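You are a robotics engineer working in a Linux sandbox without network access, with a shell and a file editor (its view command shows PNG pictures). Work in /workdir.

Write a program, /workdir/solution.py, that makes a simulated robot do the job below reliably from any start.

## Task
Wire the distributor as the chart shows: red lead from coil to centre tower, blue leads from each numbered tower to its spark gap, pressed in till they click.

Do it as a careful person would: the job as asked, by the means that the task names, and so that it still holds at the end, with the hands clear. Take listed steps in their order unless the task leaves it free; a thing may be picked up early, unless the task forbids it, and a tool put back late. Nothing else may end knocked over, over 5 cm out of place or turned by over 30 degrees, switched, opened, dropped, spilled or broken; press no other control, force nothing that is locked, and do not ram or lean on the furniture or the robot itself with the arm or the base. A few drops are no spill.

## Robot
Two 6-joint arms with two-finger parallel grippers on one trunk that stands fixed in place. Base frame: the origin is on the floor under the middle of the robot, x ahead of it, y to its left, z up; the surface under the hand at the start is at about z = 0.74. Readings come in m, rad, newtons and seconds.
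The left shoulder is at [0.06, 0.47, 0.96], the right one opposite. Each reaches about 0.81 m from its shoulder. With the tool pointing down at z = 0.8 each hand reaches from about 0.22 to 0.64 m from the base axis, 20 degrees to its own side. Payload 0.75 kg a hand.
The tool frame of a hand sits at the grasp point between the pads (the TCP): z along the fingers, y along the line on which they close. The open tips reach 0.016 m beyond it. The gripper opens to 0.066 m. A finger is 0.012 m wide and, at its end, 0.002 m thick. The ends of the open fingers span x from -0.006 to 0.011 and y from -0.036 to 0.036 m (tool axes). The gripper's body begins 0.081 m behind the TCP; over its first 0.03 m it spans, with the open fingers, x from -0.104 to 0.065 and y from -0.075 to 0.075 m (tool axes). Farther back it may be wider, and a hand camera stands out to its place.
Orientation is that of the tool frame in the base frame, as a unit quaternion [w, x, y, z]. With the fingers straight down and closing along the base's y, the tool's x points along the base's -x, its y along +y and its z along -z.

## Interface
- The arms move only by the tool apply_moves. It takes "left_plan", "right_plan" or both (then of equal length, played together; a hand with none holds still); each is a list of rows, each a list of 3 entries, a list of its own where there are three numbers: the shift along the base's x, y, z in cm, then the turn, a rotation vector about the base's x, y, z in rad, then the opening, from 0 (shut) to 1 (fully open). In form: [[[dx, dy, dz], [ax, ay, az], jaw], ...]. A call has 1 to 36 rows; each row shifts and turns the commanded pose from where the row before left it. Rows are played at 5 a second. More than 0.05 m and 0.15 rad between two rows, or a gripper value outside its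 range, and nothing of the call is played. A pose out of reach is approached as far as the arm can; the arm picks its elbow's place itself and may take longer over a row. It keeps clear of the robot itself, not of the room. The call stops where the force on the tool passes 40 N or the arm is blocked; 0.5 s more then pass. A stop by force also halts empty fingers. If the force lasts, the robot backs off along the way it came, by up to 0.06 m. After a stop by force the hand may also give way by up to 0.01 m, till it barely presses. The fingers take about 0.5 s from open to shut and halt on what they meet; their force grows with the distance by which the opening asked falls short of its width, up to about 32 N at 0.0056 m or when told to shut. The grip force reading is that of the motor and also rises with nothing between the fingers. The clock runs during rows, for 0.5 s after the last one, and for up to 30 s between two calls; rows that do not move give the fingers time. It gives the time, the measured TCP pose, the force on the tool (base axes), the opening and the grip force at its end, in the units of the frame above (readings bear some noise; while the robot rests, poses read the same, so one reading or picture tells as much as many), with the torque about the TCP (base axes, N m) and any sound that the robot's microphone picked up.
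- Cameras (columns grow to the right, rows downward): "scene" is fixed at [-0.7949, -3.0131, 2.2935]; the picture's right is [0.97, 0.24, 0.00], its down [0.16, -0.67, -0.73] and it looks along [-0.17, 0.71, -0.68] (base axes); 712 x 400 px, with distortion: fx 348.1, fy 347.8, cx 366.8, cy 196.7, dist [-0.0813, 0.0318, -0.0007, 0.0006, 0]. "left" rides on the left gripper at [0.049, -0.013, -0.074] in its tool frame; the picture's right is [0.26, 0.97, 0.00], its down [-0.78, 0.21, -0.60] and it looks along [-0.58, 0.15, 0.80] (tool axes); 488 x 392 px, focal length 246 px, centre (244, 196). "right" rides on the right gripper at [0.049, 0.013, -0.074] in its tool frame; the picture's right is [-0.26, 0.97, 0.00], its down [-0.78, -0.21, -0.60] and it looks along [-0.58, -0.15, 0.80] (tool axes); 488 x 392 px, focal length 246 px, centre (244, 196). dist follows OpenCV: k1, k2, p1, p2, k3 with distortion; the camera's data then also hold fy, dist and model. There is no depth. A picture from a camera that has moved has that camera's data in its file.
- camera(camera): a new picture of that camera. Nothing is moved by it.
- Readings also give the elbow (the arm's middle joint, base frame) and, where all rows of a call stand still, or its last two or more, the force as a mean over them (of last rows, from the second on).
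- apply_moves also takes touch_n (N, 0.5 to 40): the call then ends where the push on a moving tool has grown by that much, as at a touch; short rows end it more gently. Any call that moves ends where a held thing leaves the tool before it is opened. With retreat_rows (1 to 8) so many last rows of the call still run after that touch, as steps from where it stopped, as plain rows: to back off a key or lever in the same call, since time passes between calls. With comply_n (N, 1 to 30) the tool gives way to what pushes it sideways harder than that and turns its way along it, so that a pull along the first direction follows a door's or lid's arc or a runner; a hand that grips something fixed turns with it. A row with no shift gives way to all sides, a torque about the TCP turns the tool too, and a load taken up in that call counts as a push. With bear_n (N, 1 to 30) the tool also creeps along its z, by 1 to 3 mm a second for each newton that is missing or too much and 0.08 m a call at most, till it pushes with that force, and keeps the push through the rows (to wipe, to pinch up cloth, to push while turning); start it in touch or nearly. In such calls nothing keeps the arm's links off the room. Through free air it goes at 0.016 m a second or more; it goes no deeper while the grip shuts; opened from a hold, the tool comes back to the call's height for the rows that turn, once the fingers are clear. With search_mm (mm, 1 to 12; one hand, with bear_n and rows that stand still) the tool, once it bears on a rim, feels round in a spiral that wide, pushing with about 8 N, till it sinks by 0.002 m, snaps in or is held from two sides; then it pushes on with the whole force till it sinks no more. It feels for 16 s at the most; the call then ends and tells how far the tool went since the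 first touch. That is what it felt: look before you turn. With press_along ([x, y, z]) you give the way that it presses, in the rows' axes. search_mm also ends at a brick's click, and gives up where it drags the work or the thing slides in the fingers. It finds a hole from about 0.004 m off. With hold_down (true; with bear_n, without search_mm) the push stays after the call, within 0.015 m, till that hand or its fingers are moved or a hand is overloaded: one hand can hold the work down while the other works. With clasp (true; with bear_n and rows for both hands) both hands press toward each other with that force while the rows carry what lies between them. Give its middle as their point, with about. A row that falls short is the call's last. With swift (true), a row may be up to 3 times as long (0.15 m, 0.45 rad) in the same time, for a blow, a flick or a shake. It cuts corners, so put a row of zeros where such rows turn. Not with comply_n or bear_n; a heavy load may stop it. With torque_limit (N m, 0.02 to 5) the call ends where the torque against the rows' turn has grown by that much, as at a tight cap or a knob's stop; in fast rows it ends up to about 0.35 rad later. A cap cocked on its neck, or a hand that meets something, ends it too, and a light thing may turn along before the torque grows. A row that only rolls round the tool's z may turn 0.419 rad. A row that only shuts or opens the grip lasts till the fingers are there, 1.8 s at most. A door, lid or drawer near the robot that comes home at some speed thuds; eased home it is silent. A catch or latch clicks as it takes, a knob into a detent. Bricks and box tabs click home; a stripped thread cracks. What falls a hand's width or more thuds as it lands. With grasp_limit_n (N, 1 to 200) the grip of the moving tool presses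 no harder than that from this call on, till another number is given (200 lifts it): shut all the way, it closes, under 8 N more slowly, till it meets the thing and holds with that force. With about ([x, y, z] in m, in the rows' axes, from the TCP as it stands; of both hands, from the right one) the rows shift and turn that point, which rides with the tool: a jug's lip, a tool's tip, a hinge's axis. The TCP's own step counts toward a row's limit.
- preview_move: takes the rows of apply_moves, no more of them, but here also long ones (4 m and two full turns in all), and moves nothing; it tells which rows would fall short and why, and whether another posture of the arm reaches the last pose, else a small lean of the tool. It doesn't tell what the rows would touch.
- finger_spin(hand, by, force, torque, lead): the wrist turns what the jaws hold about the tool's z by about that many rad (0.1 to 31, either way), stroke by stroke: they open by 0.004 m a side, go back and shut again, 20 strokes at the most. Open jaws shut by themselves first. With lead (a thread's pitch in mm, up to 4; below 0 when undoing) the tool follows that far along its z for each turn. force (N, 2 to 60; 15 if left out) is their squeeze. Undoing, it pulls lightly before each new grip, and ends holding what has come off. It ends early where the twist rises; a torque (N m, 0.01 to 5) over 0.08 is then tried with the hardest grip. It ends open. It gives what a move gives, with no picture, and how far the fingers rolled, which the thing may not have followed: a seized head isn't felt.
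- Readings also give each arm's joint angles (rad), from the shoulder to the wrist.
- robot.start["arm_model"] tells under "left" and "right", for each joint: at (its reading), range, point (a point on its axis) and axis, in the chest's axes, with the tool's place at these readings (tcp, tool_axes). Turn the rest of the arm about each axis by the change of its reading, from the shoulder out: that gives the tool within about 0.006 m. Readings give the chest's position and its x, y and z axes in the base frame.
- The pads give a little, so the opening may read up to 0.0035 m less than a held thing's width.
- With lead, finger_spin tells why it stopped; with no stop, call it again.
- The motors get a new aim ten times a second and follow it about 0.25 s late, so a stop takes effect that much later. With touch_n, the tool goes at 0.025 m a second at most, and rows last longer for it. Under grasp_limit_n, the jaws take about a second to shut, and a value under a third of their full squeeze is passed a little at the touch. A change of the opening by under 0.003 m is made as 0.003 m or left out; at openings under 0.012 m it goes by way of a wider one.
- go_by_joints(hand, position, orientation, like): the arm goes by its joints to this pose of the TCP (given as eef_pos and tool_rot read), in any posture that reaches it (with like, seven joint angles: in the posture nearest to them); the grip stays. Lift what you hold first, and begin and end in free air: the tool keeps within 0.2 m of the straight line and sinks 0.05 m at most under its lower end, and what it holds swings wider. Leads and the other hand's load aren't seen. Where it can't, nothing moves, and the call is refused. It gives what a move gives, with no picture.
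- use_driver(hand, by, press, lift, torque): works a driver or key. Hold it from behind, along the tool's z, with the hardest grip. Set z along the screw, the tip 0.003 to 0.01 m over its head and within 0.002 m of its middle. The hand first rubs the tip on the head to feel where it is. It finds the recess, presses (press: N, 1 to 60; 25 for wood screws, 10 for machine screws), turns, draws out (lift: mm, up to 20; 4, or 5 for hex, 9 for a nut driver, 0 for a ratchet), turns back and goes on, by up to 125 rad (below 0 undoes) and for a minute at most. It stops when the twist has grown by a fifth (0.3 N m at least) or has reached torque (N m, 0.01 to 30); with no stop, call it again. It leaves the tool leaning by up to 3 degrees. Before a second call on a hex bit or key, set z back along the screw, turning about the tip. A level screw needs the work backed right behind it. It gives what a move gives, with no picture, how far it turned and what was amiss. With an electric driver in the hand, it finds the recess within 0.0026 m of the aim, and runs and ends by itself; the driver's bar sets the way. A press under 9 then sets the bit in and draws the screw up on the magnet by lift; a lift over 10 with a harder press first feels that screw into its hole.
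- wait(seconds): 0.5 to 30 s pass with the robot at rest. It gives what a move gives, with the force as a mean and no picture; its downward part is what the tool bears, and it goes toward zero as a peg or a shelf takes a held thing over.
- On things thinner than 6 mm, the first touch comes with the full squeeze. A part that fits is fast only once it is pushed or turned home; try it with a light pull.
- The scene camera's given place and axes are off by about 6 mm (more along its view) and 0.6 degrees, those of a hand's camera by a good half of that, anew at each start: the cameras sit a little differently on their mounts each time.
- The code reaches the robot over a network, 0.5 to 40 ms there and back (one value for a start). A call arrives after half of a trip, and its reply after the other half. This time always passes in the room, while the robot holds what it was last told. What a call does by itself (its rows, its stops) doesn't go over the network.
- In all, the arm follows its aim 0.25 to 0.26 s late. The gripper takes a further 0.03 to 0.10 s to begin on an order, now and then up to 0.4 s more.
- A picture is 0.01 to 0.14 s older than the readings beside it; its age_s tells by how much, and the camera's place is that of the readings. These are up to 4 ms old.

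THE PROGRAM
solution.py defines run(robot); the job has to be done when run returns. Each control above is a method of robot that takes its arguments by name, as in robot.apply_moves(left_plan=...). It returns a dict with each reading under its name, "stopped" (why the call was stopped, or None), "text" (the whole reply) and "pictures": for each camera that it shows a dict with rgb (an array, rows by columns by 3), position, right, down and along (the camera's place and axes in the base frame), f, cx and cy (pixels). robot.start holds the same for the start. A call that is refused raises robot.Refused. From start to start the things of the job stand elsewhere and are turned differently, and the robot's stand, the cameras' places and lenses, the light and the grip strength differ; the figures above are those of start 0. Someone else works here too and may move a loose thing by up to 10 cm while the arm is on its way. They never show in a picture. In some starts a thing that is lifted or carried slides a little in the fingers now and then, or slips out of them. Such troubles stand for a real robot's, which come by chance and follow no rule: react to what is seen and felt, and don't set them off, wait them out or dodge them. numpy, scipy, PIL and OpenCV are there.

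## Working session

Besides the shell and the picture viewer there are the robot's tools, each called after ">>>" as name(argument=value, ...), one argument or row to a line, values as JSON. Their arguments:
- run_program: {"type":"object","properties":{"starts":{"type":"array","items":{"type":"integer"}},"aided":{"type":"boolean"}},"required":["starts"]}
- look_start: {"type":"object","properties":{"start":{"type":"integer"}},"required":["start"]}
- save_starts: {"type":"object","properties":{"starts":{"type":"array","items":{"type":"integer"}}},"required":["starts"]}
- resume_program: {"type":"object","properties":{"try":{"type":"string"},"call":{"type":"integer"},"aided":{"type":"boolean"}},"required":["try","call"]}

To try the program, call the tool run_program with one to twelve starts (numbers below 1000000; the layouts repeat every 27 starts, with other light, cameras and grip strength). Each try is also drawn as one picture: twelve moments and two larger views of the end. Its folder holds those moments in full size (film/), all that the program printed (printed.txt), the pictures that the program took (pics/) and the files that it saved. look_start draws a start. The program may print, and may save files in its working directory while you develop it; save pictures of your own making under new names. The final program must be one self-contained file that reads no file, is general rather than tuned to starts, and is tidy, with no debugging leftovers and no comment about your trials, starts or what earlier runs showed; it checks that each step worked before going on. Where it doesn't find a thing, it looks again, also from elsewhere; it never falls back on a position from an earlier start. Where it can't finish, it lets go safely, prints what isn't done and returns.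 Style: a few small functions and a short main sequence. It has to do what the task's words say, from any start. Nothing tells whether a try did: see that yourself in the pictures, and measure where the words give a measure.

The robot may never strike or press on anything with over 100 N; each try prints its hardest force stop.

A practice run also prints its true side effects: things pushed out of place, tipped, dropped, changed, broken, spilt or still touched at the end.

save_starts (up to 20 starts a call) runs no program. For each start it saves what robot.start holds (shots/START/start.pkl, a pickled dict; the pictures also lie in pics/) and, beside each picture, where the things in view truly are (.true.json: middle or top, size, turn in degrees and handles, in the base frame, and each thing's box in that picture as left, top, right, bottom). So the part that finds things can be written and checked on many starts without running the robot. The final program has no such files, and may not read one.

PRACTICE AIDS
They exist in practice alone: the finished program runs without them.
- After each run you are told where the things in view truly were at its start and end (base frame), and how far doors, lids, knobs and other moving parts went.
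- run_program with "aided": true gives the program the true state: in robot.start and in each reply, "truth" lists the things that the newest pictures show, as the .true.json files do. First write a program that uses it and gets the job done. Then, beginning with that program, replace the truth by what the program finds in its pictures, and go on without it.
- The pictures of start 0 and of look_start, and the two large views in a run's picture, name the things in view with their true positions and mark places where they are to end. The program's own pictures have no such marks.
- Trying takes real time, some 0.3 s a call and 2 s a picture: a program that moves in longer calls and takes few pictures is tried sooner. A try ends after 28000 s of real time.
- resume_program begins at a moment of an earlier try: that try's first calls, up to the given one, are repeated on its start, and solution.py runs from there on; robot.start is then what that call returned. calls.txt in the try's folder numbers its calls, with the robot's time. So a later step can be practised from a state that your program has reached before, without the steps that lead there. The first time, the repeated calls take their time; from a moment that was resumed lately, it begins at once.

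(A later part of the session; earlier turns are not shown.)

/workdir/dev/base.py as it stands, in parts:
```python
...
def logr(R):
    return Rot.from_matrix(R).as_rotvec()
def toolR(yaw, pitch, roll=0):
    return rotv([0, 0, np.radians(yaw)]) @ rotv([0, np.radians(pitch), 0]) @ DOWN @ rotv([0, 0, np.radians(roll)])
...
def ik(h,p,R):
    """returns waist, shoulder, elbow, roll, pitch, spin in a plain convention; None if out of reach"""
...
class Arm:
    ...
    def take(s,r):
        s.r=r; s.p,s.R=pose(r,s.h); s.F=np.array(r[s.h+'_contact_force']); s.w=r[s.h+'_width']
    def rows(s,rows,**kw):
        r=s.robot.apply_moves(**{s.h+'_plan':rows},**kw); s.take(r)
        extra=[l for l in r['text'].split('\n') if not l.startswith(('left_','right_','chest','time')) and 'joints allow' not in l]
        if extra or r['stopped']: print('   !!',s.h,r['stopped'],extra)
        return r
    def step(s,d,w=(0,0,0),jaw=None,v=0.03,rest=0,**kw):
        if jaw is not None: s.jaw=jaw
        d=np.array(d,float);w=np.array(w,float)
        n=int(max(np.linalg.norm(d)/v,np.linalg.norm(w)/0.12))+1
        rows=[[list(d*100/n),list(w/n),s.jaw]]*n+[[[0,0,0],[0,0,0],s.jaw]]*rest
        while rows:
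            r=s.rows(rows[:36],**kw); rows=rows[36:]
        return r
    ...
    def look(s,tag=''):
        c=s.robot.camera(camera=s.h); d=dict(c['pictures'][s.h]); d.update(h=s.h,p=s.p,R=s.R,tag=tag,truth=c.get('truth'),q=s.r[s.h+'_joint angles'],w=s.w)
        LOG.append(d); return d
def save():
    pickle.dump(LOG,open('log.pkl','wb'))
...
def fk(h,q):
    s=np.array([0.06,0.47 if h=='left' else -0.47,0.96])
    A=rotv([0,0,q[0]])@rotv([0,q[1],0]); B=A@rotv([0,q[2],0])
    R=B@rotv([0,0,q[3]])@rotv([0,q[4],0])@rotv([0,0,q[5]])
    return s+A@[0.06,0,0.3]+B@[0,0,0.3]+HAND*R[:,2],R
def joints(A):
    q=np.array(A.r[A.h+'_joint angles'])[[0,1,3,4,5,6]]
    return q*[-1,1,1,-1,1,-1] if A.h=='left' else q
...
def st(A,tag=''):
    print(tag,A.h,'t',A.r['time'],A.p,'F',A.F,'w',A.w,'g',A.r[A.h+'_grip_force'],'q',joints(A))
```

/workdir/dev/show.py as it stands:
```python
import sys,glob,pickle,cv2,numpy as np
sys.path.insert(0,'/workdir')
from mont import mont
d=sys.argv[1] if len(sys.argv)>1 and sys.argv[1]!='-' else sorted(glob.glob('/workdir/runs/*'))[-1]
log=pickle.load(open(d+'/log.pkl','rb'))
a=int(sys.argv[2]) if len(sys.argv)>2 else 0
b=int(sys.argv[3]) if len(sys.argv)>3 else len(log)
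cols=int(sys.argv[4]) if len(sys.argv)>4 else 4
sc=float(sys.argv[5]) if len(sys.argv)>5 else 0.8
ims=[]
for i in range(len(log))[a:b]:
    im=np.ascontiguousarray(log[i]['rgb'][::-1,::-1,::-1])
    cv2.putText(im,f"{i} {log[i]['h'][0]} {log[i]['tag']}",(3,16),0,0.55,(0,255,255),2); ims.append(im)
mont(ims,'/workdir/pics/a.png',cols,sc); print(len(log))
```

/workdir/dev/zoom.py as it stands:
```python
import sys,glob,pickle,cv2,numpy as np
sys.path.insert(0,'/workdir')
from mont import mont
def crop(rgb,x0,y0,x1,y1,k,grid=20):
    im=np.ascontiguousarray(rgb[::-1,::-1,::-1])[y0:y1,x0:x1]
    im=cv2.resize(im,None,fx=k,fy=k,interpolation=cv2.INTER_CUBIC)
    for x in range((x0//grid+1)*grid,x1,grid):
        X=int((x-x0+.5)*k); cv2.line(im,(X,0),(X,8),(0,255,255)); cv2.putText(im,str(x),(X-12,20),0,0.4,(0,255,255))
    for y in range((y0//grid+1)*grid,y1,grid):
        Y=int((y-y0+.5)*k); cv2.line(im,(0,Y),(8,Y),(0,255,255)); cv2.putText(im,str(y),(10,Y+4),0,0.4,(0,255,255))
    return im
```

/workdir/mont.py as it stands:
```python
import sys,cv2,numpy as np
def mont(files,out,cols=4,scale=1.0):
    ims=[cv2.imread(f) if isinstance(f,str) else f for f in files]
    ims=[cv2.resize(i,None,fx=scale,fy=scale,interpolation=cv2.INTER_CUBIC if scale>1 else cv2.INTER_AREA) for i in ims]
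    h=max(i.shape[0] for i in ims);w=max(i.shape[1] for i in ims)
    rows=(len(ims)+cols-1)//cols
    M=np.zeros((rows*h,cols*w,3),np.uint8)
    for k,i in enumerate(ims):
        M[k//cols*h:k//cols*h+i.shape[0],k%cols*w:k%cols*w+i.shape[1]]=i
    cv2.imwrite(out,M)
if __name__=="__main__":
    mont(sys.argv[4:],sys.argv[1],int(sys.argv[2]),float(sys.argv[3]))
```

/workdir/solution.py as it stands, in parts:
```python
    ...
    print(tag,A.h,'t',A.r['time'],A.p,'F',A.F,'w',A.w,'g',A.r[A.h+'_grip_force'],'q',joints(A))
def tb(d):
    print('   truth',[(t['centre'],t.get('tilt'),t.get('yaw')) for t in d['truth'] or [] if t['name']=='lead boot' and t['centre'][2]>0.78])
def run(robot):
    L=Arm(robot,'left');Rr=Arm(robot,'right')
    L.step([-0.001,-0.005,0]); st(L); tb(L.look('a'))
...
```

>>> resume_program(
  try="006_start4",
  call=31,
  aided=true,
)

```text
start 4: the program ran to its end; ended at 40 s after 23 calls; force stops 0; side effects: none; picture: runs/007_start4/film.png
truly, at the start (base frame, m): red ignition lead middle [0.457, 0.191, 0.744]; lead boot middle [0.349, 0.186, 0.748], turned -75.0 degrees; lead boot middle [0.361, 0.143, 0.748], turned -75.0 degrees; blue ignition lead middle [0.467, 0.293, 0.744]; lead boot middle [0.343, 0.302, 0.748], turned -84.0 degrees; lead boot middle [0.347, 0.258, 0.748], turned -84.0 degrees; blue ignition lead middle [0.488, -0.337, 0.744]; lead boot middle [0.381, -0.276, 0.748], turned -110.0 degrees; lead boot middle [0.366, -0.317, 0.748], turned -110.0 degrees; blue ignition lead middle [0.484, -0.426, 0.744]; lead boot middle [0.367, -0.384, 0.748], turned -100.0 degrees; lead boot middle [0.36, -0.427, 0.748], turned -100.0 degrees; blue ignition lead middle [0.557, -0.509, 0.744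]; lead boot middle [0.436, -0.48, 0.748], turned -93.0 degrees; lead boot middle [0.434, -0.524, 0.748], turned -93.0 degrees
truly, at the end (base frame, m): red ignition lead middle [0.555, -0.103, 0.828]; lead boot middle [0.604, -0.02, 0.753], turned 114.0 degrees; lead boot middle [0.536, 0.01, 0.874], turned -164.0 degrees; blue ignition lead middle [0.467, 0.293, 0.744]; lead boot middle [0.343, 0.302, 0.748], turned -84.0 degrees; lead boot middle [0.347, 0.258, 0.748], turned -84.0 degrees; blue ignition lead middle [0.488, -0.337, 0.744]; blue ignition lead middle [0.484, -0.426, 0.744]; blue ignition lead middle [0.557, -0.509, 0.744]; wiring chart middle [0.721, 0.026, 0.873], turned -74.0 degrees
 left t 30.2 [0.521  0.0561 0.9228] F [-2.7  5.   1.9] w 0.0152 g 28.4 q [-0.88   0.585  1.438  1.03   0.565 -1.358]
   truth [([0.531, 0.059, 0.912], 3, -105.0), ([0.524, 0.013, 0.875], 13, -104.0)]
 left t 31.0 [0.5211 0.0555 0.9229] F [-4.4  5.4  3.1] w 0.0152 g 27.3 q [-0.881  0.586  1.436  1.037  0.565 -1.365]
 left t 31.7 [0.5218 0.055  0.9226] F [-3.5  3.   5.8] w 0.0152 g 28.4 q [-0.883  0.59   1.436  1.056  0.565 -1.384]
   truth [([0.532, 0.058, 0.912], 3, -105.0), ([0.524, 0.01, 0.874], 13, -104.0)]
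 left t 32.4 [0.5221 0.0543 0.9224] F [-6.3  5.7  9.6] w 0.0152 g 28.3 q [-0.883  0.592  1.436  1.066  0.564 -1.393]
 left t 33.1 [0.523  0.0534 0.9224] F [-7.9  6.4 12.8] w 0.0152 g 28.3 q [-0.883  0.593  1.436  1.086  0.559 -1.408]
   truth [([0.533, 0.056, 0.912], 3, -105.0), ([0.523, 0.01, 0.874], 13, -105.0)]
 left t 33.9 [0.5236 0.0524 0.9223] F [-6.8  6.2 12.7] w 0.0152 g 28.2 q [-0.885  0.597  1.436  1.1    0.557 -1.422]
 left t 34.6 [0.5248 0.0516 0.922 ] F [-6.6  6.2 15.5] w 0.0152 g 28.6 q [-0.883  0.6    1.436  1.119  0.552 -1.44 ]
   truth [([0.535, 0.055, 0.912], 3, -106.0), ([0.527, 0.006, 0.873], 13, -105.0)]
 left t 35.3 [0.5259 0.0512 0.9222] F [-8.4  7.9 17.4] w 0.0152 g 27.6 q [-0.883  0.602  1.436  1.134  0.546 -1.454]
 left t 36.0 [0.5267 0.0508 0.9218] F [-6.3  5.9 18.5] w 0.0152 g 28.4 q [-0.883  0.604  1.438  1.154  0.541 -1.475]
   truth [([0.537, 0.054, 0.912], 5, -108.0), ([0.534, 0.004, 0.872], 13, -105.0)]
 left t 36.7 [0.5275 0.0502 0.9214] F [-8.1  6.3 21.5] w 0.0152 g 27.6 q [-0.881  0.607  1.438  1.169  0.538 -1.491]
 left t 37.5 [0.5285 0.0499 0.9214] F [-5.9  6.5 21. ] w 0.0152 g 28.0 q [-0.881  0.609  1.438  1.187  0.534 -1.508]
   truth [([0.539, 0.053, 0.912], 7, -109.0), ([0.543, 0.002, 0.871], 13, -104.0)]
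   truth [([0.539, 0.053, 0.912], 7, -109.0), ([0.543, 0.002, 0.871], 13, -104.0)]
   !! left None ['heard: thud']
 left t 38.8 [0.5223 0.0534 0.8858] F [-0.2 -1.3  1.3] w 0.0295 g 0.0 q [-0.883  0.656  1.452  1.168  0.532 -1.522]
   truth [([0.536, 0.01, 0.874], 93, -164.0)]
   truth [([0.536, 0.01, 0.874], 93, -164.0)]
```

```bash
cd /workdir; python3 dev/show.py - 0 16 4 1
```

```text
10
```

View /workdir/pics/a.png

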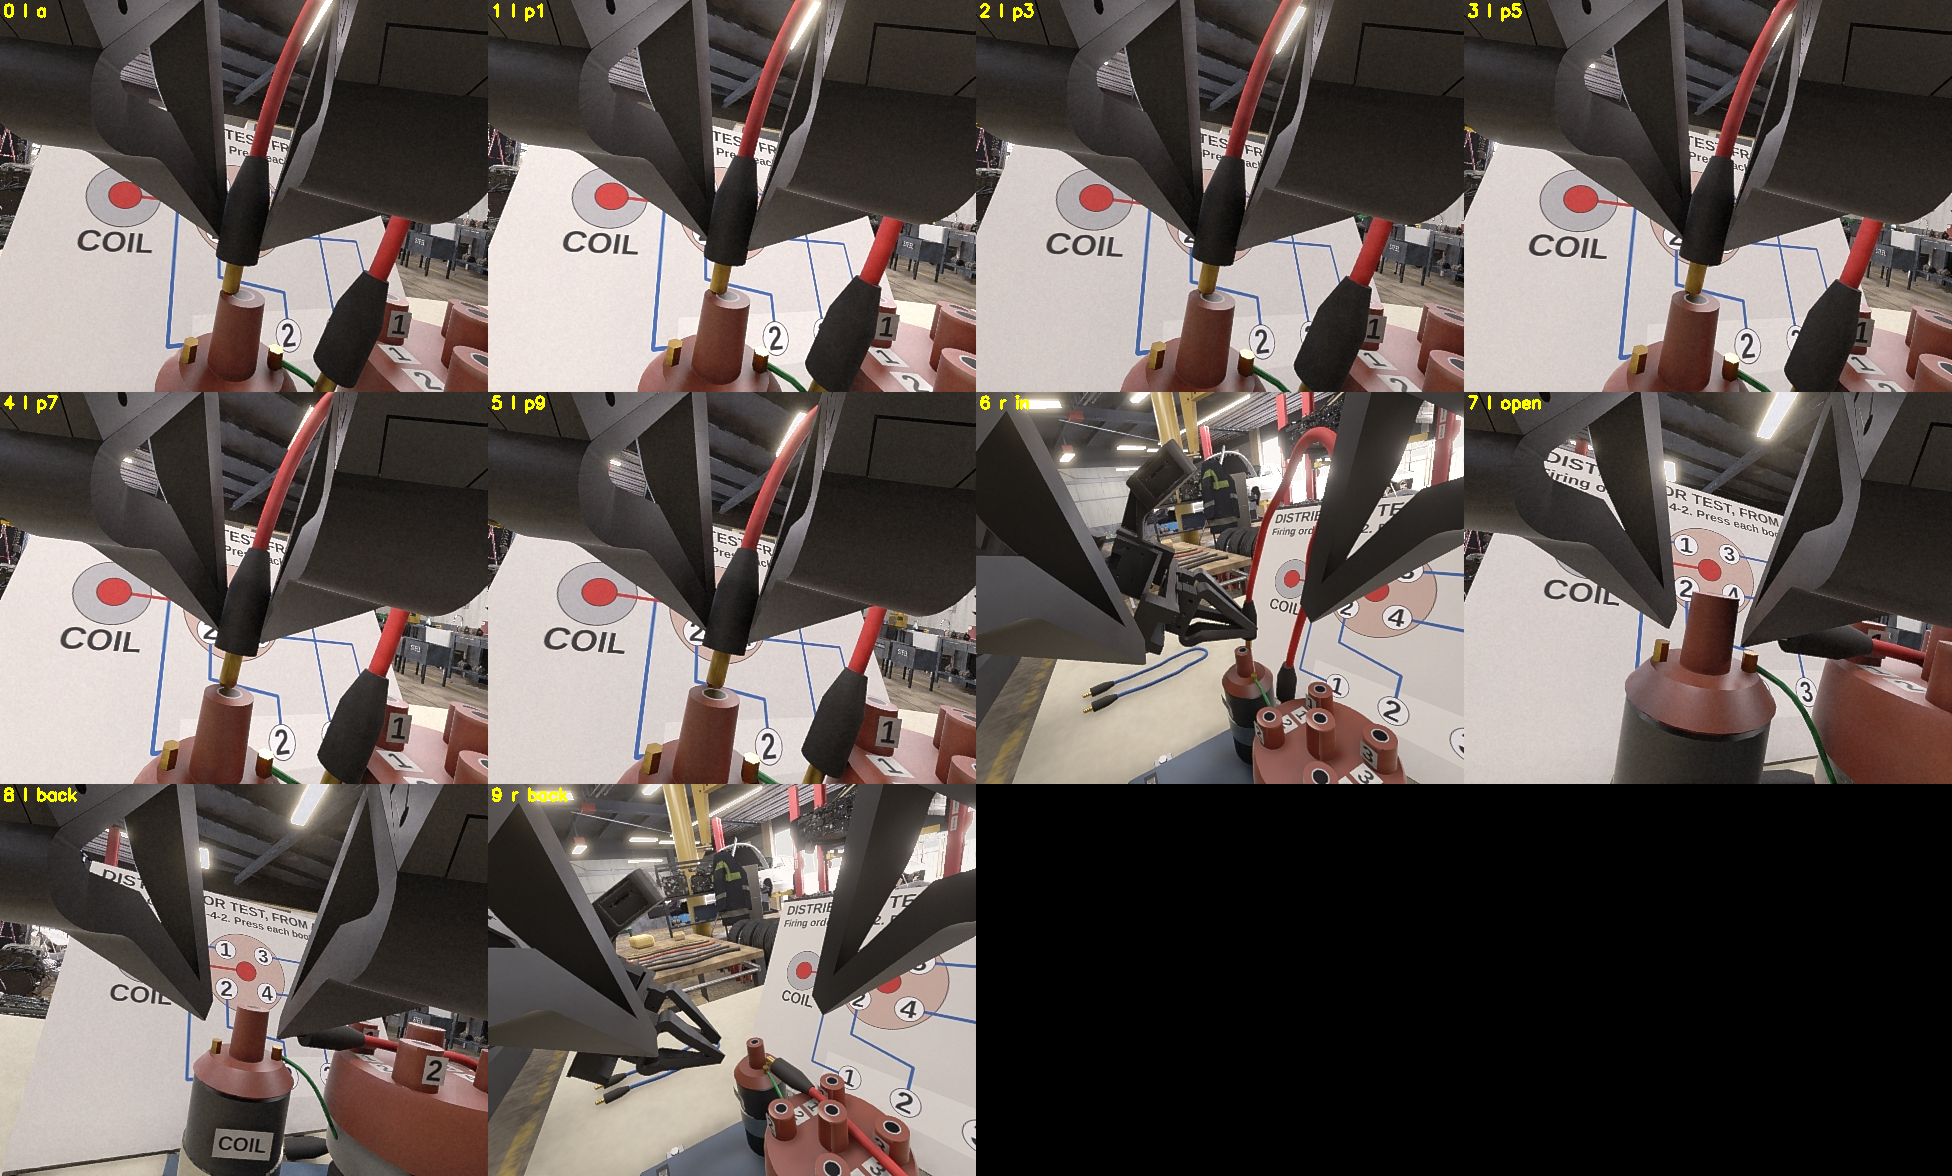

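```bash
cd /workdir; cat > dev/e4.py <<'E'
def run(robot):
    out=[]
    L=Arm(robot,'left');Rr=Arm(robot,'right')
    for A,p,R in ((L,[0.50,0.056,0.97],toolR(-15,-52)),(L,[0.42,0.0,0.89],toolR(-50,-35)),(L,[0.33,0.3,0.82],toolR(0,30))):
        q=ik(A.h,p,R)
        r=robot.go_by_joints(hand=A.h,position=list(p),orientation=list(np.roll(Rot.from_matrix(R).as_quat(),1)),like=list(np.insert(q*[-1,1,1,-1,1,-1],2,0)))
        A.take(r); print([l for l in r['text'].split('\n') if not l.startswith(('left_','right_','chest'))])
        print('q',q,joints(A)-q,A.p-p)
        cur=fk(A.h,q)
        seq=list(np.arange(1,7))+list(np.arange(5,-7,-1))+list(np.arange(-5,7))+list(np.arange(5,-1,-1))
        for k in seq:
            qc=q+k*0.004*np.array([1,1,-1,1.5,1.5,1.5]); n=fk(A.h,qc)
            A.rows([[list((n[0]-cur[0])*100),list(logr(n[1]@cur[1].T)),1]]); cur=n
            out.append((qc,joints(A),ik(A.h,A.p,A.R),A.p,A.F,A.r['left_wrist_torque']))
    pickle.dump(out,open('fr.pkl','wb'))
E
cat dev/base.py dev/e4.py > solution.py
```

```text
(no output)
```

>>> run_program(
  starts=[4,5,6],
  aided=true,
)

```text
start 4: the program ran to its end; ended at 84 s after 111 calls; force stops 0; side effects: none; picture: runs/008_start4/film.png
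truly, at the start (base frame, m): red ignition lead middle [0.457, 0.191, 0.744]; lead boot middle [0.349, 0.186, 0.748], turned -75.0 degrees; lead boot middle [0.361, 0.143, 0.748], turned -75.0 degrees; blue ignition lead middle [0.467, 0.293, 0.744]; lead boot middle [0.343, 0.302, 0.748], turned -84.0 degrees; lead boot middle [0.347, 0.258, 0.748], turned -84.0 degrees; blue ignition lead middle [0.488, -0.337, 0.744]; lead boot middle [0.381, -0.276, 0.748], turned -110.0 degrees; lead boot middle [0.366, -0.317, 0.748], turned -110.0 degrees; blue ignition lead middle [0.484, -0.426, 0.744]; lead boot middle [0.367, -0.384, 0.748], turned -100.0 degrees; lead boot middle [0.36, -0.427, 0.748], turned -100.0 degrees; blue ignition lead middle [0.557, -0.509, 0.744]; lead boot middle [0.436, -0.48, 0.748], turned -93.0 degrees; lead boot middle [0.434, -0.524, 0.748], turned -93.0 degrees
truly, at the end (base frame, m): red ignition lead middle [0.457, 0.191, 0.744]; lead boot middle [0.349, 0.186, 0.748], turned -75.0 degrees; lead boot middle [0.361, 0.143, 0.748], turned -75.0 degrees; blue ignition lead middle [0.467, 0.293, 0.744]; lead boot middle [0.343, 0.302, 0.748], turned -84.0 degrees; lead boot middle [0.347, 0.258, 0.748], turned -84.0 degrees; blue ignition lead middle [0.488, -0.337, 0.744]; lead boot middle [0.381, -0.276, 0.748], turned -110.0 degrees; lead boot middle [0.366, -0.317, 0.748], turned -110.0 degrees; blue ignition lead middle [0.484, -0.426, 0.744]; lead boot middle [0.367, -0.384, 0.748], turned -100.0 degrees; lead boot middle [0.36, -0.427, 0.748], turned -100.0 degrees; blue ignition lead middle [0.557, -0.509, 0.744]; lead boot middle [0.436, -0.48, 0.748], turned -93.0 degrees; lead boot middle [0.434, -0.524, 0.748], turned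 -93.0 degrees
['time: 2.3']
q [-0.914   0.4755  1.4569  0.9332  0.6375 -1.2655] [-0.002   0.0375 -0.0009 -0.0042  0.0015  0.0015] [-0.002  -0.0006 -0.0225]
['time: 30.2']
q [-0.9278  0.5482  1.4743  0.0649  0.5098 -0.1019] [ 0.0028  0.0088 -0.0033 -0.0039  0.0102  0.0059] [-0.0005  0.0022 -0.0042]
['time: 58.2']
q [-0.4307  0.4718  1.8593 -0.2184  1.2999 -0.3194] [-0.0003  0.0312 -0.0023  0.0024 -0.0099  0.0034] [-0.0014  0.0015 -0.0099]

start 5: the program ran to its end; ended at 84 s after 111 calls; force stops 0; side effects: none; picture: runs/008_start5/film.png
truly, at the start (base frame, m): red ignition lead middle [0.4, 0.277, 0.744]; lead boot middle [0.292, 0.272, 0.748], turned -76.0 degrees; lead boot middle [0.303, 0.23, 0.748], turned -76.0 degrees; blue ignition lead middle [0.433, 0.44, 0.744]; lead boot middle [0.311, 0.416, 0.748], turned -69.0 degrees; lead boot middle [0.327, 0.375, 0.748], turned -69.0 degrees; blue ignition lead middle [0.454, -0.184, 0.744]; lead boot middle [0.333, -0.154, 0.748], turned -94.0 degrees; lead boot middle [0.33, -0.197, 0.748], turned -94.0 degrees; blue ignition lead middle [0.476, -0.314, 0.744]; lead boot middle [0.361, -0.267, 0.748], turned -102.0 degrees; lead boot middle [0.352, -0.31, 0.748], turned -102.0 degrees; blue ignition lead middle [0.441, -0.377, 0.744]; lead boot middle [0.319, -0.352, 0.748], turned -91.0 degrees; lead boot middle [0.318, -0.396, 0.748], turned -91.0 degrees
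truly, at the end (base frame, m): red ignition lead middle [0.4, 0.277, 0.744]; lead boot middle [0.292, 0.272, 0.748], turned -76.0 degrees; lead boot middle [0.303, 0.23, 0.748], turned -76.0 degrees; blue ignition lead middle [0.433, 0.44, 0.744]; lead boot middle [0.311, 0.416, 0.748], turned -69.0 degrees; lead boot middle [0.327, 0.375, 0.748], turned -69.0 degrees; blue ignition lead middle [0.454, -0.184, 0.744]; lead boot middle [0.333, -0.154, 0.748], turned -94.0 degrees; lead boot middle [0.33, -0.197, 0.748], turned -94.0 degrees; blue ignition lead middle [0.476, -0.314, 0.744]; lead boot middle [0.361, -0.267, 0.748], turned -102.0 degrees; lead boot middle [0.352, -0.31, 0.748], turned -102.0 degrees; blue ignition lead middle [0.441, -0.377, 0.744]; lead boot middle [0.319, -0.352, 0.748], turned -91.0 degrees; lead boot middle [0.318, -0.396, 0.748], turned -91.0 degrees
['time: 1.8']
q [-0.914   0.4755  1.4569  0.9332  0.6375 -1.2655] [ 0.003   0.0075 -0.0009 -0.0082  0.0065  0.0005] [ 0.0002  0.0023 -0.0044]
['time: 29.7']
q [-0.9278  0.5482  1.4743  0.0649  0.5098 -0.1019] [ 0.0028  0.0108 -0.0013  0.0071  0.0072 -0.0031] [ 0.0009  0.003  -0.0055]
['time: 57.8']
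q [-0.4307  0.4718  1.8593 -0.2184  1.2999 -0.3194] [-0.0043  0.0312 -0.0043  0.0054 -0.0069  0.0014] [-0.002   0.0007 -0.0095]

start 6: the program ran to its end; ended at 86 s after 111 calls; force stops 1, the hardest at 44 N; side effects: none; picture: runs/008_start6/film.png
truly, at the start (base frame, m): red ignition lead middle [0.336, 0.341, 0.744]; lead boot middle [0.23, 0.328, 0.748], turned -71.0 degrees; lead boot middle [0.244, 0.286, 0.748], turned -71.0 degrees; blue ignition lead middle [0.465, 0.527, 0.744]; lead boot middle [0.348, 0.486, 0.748], turned -61.0 degrees; lead boot middle [0.369, 0.447, 0.748], turned -61.0 degrees; blue ignition lead middle [0.371, -0.19, 0.749]; lead boot middle [0.267, -0.124, 0.749], turned -112.0 degrees; lead boot middle [0.251, -0.157, 0.749], turned -113.0 degrees; blue ignition lead middle [0.377, -0.218, 0.748]; lead boot middle [0.251, -0.201, 0.75], turned -90.0 degrees; lead boot middle [0.26, -0.267, 0.749], turned -77.0 degrees; blue ignition lead middle [0.449, -0.415, 0.744]; lead boot middle [0.331, -0.376, 0.748], turned -98.0 degrees; lead boot middle [0.325, -0.42, 0.748], turned -98.0 degrees; wiring chart middle [0.675, -0.009, 0.873], turned -89.0 degrees
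truly, at the end (base frame, m): red ignition lead middle [0.336, 0.341, 0.744]; lead boot middle [0.23, 0.328, 0.748], turned -71.0 degrees; lead boot middle [0.244, 0.286, 0.748], turned -71.0 degrees; blue ignition lead middle [0.465, 0.527, 0.744]; lead boot middle [0.348, 0.486, 0.748], turned -61.0 degrees; lead boot middle [0.369, 0.447, 0.748], turned -61.0 degrees; blue ignition lead middle [0.371, -0.19, 0.749]; lead boot middle [0.267, -0.124, 0.749], turned -112.0 degrees; lead boot middle [0.251, -0.157, 0.749], turned -113.0 degrees; blue ignition lead middle [0.377, -0.218, 0.748]; lead boot middle [0.251, -0.201, 0.75], turned -90.0 degrees; lead boot middle [0.26, -0.267, 0.749], turned -77.0 degrees; blue ignition lead middle [0.449, -0.415, 0.744]; lead boot middle [0.331, -0.376, 0.748], turned -98.0 degrees; lead boot middle [0.325, -0.42, 0.748], turned -98.0 degrees; wiring chart middle [0.675, -0.009, 0.873], turned -89.0 degrees
2  1.4743  0.0649  0.5098 -0.1019] [ 0.0008  0.0108 -0.0043  0.0121  0.0122 -0.0111] [ 0.0002  0.0024 -0.0053]
['time: 59.2', 'stops so far: 1, the hardest at 44 N', 'stopped (left hand): the force on the tool passed its limit at 44 N (the readings are from after the stop); the commanded pose is now the measured one']
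q [-0.4307  0.4718  1.8593 -0.2184  1.2999 -0.3194] [-0.4753  0.0672 -0.3443  0.2114 -0.6909  0.3074] [ 0.0768 -0.2733  0.0501]
   !! left None ['stops so far: 1, the hardest at 44 N']
   !! left None ['stops so far: 1, the hardest at 44 N']
   !! left None ['stops so far: 1, the hardest at 44 N']
   !! left None ['stops so far: 1, the hardest at 44 N']
   !! left None ['stops so far: 1, the hardest at 44 N']
   !! left None ['stops so far: 1, the hardest at 44 N']
   !! left None ['stops so far: 1, the hardest at 44 N']
   !! left None ['stops so far: 1, the hardest at 44 N']
   !! left None ['stops so far: 1, the hardest at 44 N']
   !! left None ['stops so far: 1, the hardest at 44 N']
   !! left None ['stops so far: 1, the hardest at 44 N']
   !! left None ['stops so far: 1, the hardest at 44 N']
   !! left None ['stops so far: 1, the hardest at 44 N']
   !! left None ['stops so far: 1, the hardest at 44 N']
   !! left None ['stops so far: 1, the hardest at 44 N']
   !! left None ['stops so far: 1, the hardest at 44 N']
   !! left None ['stops so far: 1, the hardest at 44 N']
   !! left None ['stops so far: 1, the hardest at 44 N']
   !! left None ['stops so far: 1, the hardest at 44 N']
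   !! left None ['stops so far: 1, the hardest at 44 N']
   !! left None ['stops so far: 1, the hardest at 44 N']
   !! left None ['stops so far: 1, the hardest at 44 N']
   !! left None ['stops so far: 1, the hardest at 44 N']
   !! left None ['stops so far: 1, the hardest at 44 N']
   !! left None ['stops so far: 1, the hardest at 44 N']
   !! left None ['stops so far: 1, the hardest at 44 N']
   !! left None ['stops so far: 1, the hardest at 44 N']
   !! left None ['stops so far: 1, the hardest at 44 N']
   !! left None ['stops so far: 1, the hardest at 44 N']
   !! left None ['stops so far: 1, the hardest at 44 N']
   !! left None ['stops so far: 1, the hardest at 44 N']
   !! left None ['stops so far: 1, the hardest at 44 N']
   !! left None ['stops so far: 1, the hardest at 44 N']
   !! left None ['stops so far: 1, the hardest at 44 N']
   !! left None ['stops so far: 1, the hardest at 44 N']
   !! left None ['stops so far: 1, the hardest at 44 N']
```

```bash
cd /workdir; python3 -c "import matplotlib; print(matplotlib.__version__)"; python3 - <<'E'
import pickle,glob,numpy as np,cv2
np.set_printoptions(precision=1,suppress=True,linewidth=200)
M=np.full((3*300,6*300,3),255,np.uint8)
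for d,col in zip(sorted(glob.glob('runs/*'))[-3:],((255,0,0),(0,150,0),(0,0,255))):
    o=pickle.load(open(d+'/fr.pkl','rb'))
    for s in range(3):
        O=o[36*s:36*s+36]; qc=np.array([x[0] for x in O]); q=np.array([x[1] for x in O]); c=qc[-1]
        for j in range(6):
            pts=np.c_[(qc[:,j]-c[j])*3500+150+300*j,-(q[:,j]-c[j])*3500+150+300*s].astype(np.int32)
            cv2.polylines(M,[pts],False,col,1)
            cv2.line(M,(300*j,300*s+300),(300*j+300,300*s),(180,180,180))
        e=(qc-q)*1000; sg=np.array([1,1,-1,1,1,1])
        print(d,s,'band',(e[27:30].mean(0)-e[15:18].mean(0))/2*sg,'mid',(e[27:30].mean(0)+e[15:18].mean(0))/2)
cv2.imwrite('pics/a.png',M)
E
```

```text
runs/008_start4 0 band [ 3.2 13.   6.5 -0.3  4.3  4.7] mid [ -1.1 -21.9  -7.2   5.2   1.5  -2.8]
runs/008_start4 1 band [ 3.2 15.2  6.3  2.7  0.3 -1.3] mid [  1.7 -23.3  -4.3  -5.5  -4.8   4.8]
runs/008_start4 2 band [ 2.  10.5  6.7  3.2  5.2  2.5] mid [ -0.  -18.   -3.1  -1.5   0.7  -0.5]
runs/008_start5 0 band [ 3.8 15.3  7.5  4.2  2.   0. ] mid [ -0.1 -23.2  -7.2   4.4  -0.5  -2.1]
runs/008_start5 1 band [ 3.2 15.5  7.2  1.7  2.5  1.8] mid [  0.7 -23.7  -5.8   0.2  -2.   -1. ]
runs/008_start5 2 band [ 3.2 10.8  6.5  3.5  4.7  3.7] mid [ -0.2 -17.   -4.9  -0.5   3.2  -0.7]
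runs/008_start6 0 band [ 2.5 16.2  6.8  0.7  4.2  2.7] mid [ -0.5 -22.   -6.6   8.5  -0.3  -6.8]
runs/008_start6 1 band [ 2.3 14.5  6.3 -0.5  3.7  4.7] mid [ -0.8 -23.3  -5.7   1.   -2.5  -1.5]
runs/008_start6 2 band [ -1.8  20.7  23.2  90.   19.2 -76. ] mid [ 480.1  -66.5  350.1 -218.4  684.1 -310. ]Traceback (most recent call last):
  File "<string>", line 1, in <module>
    import matplotlib; print(matplotlib.__version__)
    ^^^^^^^^^^^^^^^^^
ModuleNotFoundError: No module named 'matplotlib'
```

View /workdir/pics/a.png

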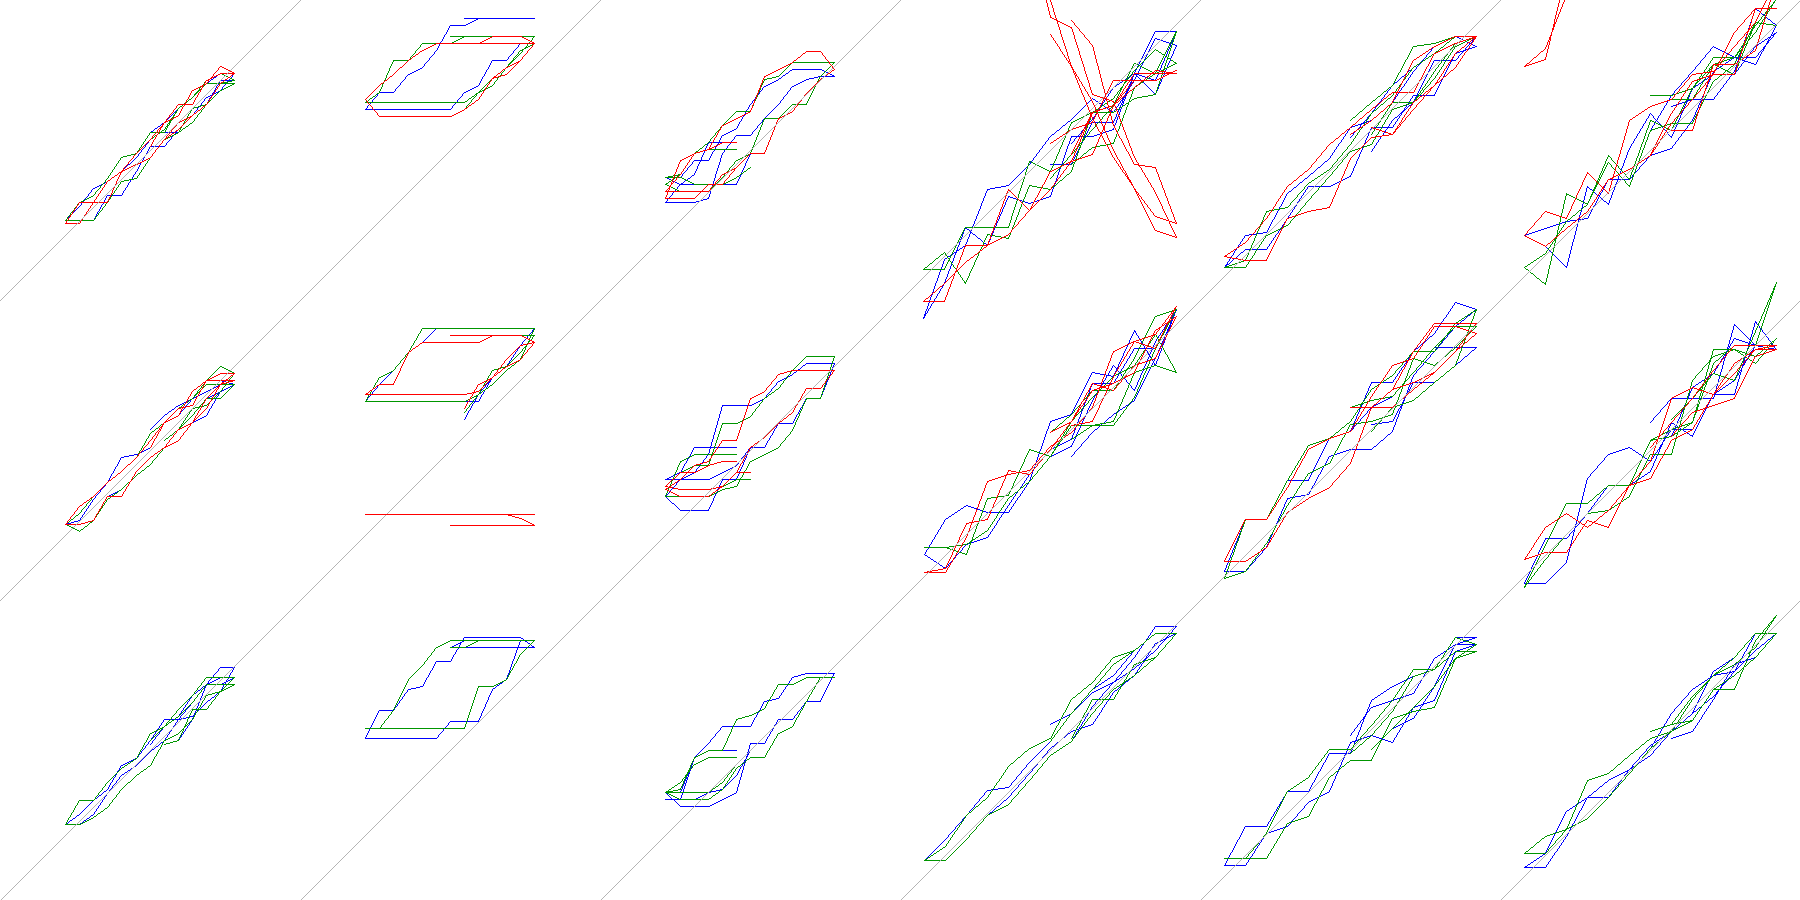

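```bash
cd /workdir; python3 - <<'E'
s=open('dev/base.py').read()
s=s.replace("('left_','right_','chest','time')","('left_','right_','chest','time','stops so far')")
s+='''
def tb(d):
    print('   truth',[(t['centre'],t.get('tilt'),t.get('yaw')) for t in d['truth'] or [] if t['name']=='lead boot' and t['centre'][2]>0.77])
'''
open('dev/base.py','w').write(s)
E
cat > dev/e3.py <<'E'
def run(robot):
    L=Arm(robot,'left');Rr=Arm(robot,'right')
    L.step([-0.001,-0.008,0]); st(L); tb(L.look('a'))
    L.rows([[[0,0,0],[0,0,0],0]]*3,bear_n=22,search_mm=6,press_along=[0,0,-1]); st(L); tb(L.look('s'))
    tb(Rr.look('in'))
    for k in range(3):
        r=L.step([0,0,-0.005],v=0.005); st(L); 
    tb(L.look('p'))
    save()
E
cat dev/base.py dev/e3.py > solution.py
```

```text
(no output)
```

>>> resume_program(
  try="006_start4",
  call=31,
  aided=true,
)

```text
start 4: the program ran to its end; ended at 51 s after 9 calls; force stops 0; side effects: wj lead a is still touched; picture: runs/009_start4/film.png
truly, at the start (base frame, m): red ignition lead middle [0.457, 0.191, 0.744]; lead boot middle [0.349, 0.186, 0.748], turned -75.0 degrees; lead boot middle [0.361, 0.143, 0.748], turned -75.0 degrees; blue ignition lead middle [0.467, 0.293, 0.744]; lead boot middle [0.343, 0.302, 0.748], turned -84.0 degrees; lead boot middle [0.347, 0.258, 0.748], turned -84.0 degrees; blue ignition lead middle [0.488, -0.337, 0.744]; lead boot middle [0.381, -0.276, 0.748], turned -110.0 degrees; lead boot middle [0.366, -0.317, 0.748], turned -110.0 degrees; blue ignition lead middle [0.484, -0.426, 0.744]; lead boot middle [0.367, -0.384, 0.748], turned -100.0 degrees; lead boot middle [0.36, -0.427, 0.748], turned -100.0 degrees; blue ignition lead middle [0.557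, -0.509, 0.744]; lead boot middle [0.436, -0.48, 0.748], turned -93.0 degrees; lead boot middle [0.434, -0.524, 0.748], turned -93.0 degrees
truly, at the end (base frame, m): red ignition lead middle [0.523, -0.004, 0.977]; lead boot middle [0.517, 0.052, 0.899], turned -106.0 degrees; lead boot middle [0.52, 0.006, 0.859], turned -103.0 degrees; blue ignition lead middle [0.467, 0.293, 0.744]; lead boot middle [0.343, 0.302, 0.748], turned -84.0 degrees; lead boot middle [0.347, 0.258, 0.748], turned -84.0 degrees; blue ignition lead middle [0.488, -0.337, 0.744]; blue ignition lead middle [0.484, -0.426, 0.744]; blue ignition lead middle [0.557, -0.509, 0.744]; wiring chart middle [0.721, 0.026, 0.873], turned -74.0 degrees
 left t 30.2 [0.5217 0.054  0.9228] F [-2.6  4.9  1.7] w 0.0152 g 28.4 q [-0.883  0.592  1.426  1.019  0.572 -1.347]
   truth [([0.532, 0.057, 0.912], 3, -105.0), ([0.524, 0.01, 0.875], 13, -104.0)]
   !! left stopped in row 3 (left hand): it sank and bears again, or is held from two sides; the commanded pose is now the measured one ['the left tool went since the first touch: [-0.0178, -0.0027, -0.0141]', 'stopped in row 3 (left hand): it sank and bears again, or is held from two sides; the commanded pose is now the measured one']
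 left t 48.1 [0.5035 0.0504 0.9082] F [-1.4  2.5  1.8] w 0.0152 g 28.6 q [-0.929  0.593  1.515  1.26   0.576 -1.627]
   truth [([0.515, 0.053, 0.899], 7, -107.0), ([0.52, 0.006, 0.859], 15, -103.0)]
   truth [([0.515, 0.053, 0.899], 7, -107.0), ([0.52, 0.006, 0.859], 15, -103.0)]
 left t 49.1 [0.5038 0.0502 0.9083] F [ 0.1  0.2 -0.1] w 0.0152 g 28.3 q [-0.929  0.593  1.515  1.265  0.576 -1.644]
 left t 50.0 [0.5046 0.0496 0.9079] F [-0.6  0.   3. ] w 0.0152 g 28.1 q [-0.929  0.597  1.515  1.285  0.574 -1.662]
 left t 50.9 [0.5054 0.0488 0.9079] F [-5.8  5.2  7.3] w 0.0152 g 28.1 q [-0.929  0.599  1.515  1.3    0.574 -1.676]
   truth [([0.517, 0.052, 0.899], 6, -106.0), ([0.52, 0.006, 0.859], 15, -103.0)]
```

```bash
cd /workdir; python3 dev/show.py - 0 16 4 1
```

```text
4
```

View /workdir/pics/a.png

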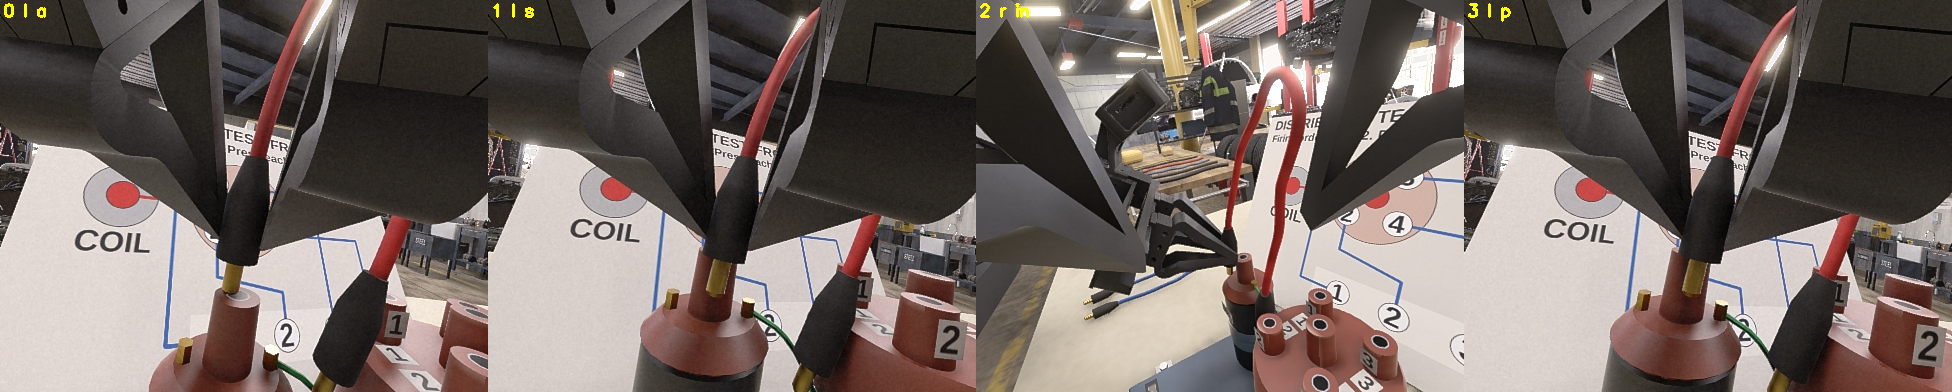

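```bash
cd /workdir; python3 - <<'E'
import sys; sys.path.insert(0,'dev')
from zoom import *
a=pickle.load(open('runs/007_start4/log.pkl','rb'));b=pickle.load(open('runs/006_start4/log.pkl','rb'));c=pickle.load(open('runs/004_start4/log.pkl','rb'))
mont([crop(a[0]['rgb'],170,230,310,392,4),crop(a[5]['rgb'],170,230,310,392,4),crop(b[5]['rgb'],180,140,320,302,4),crop(b[12]['rgb'],170,230,310,392,4),crop(c[13]['rgb'],250,230,390,392,4),crop(c[12]['rgb'],260,130,400,292,4)],'pics/a.png',3)
E
```

```text
(no output)
```

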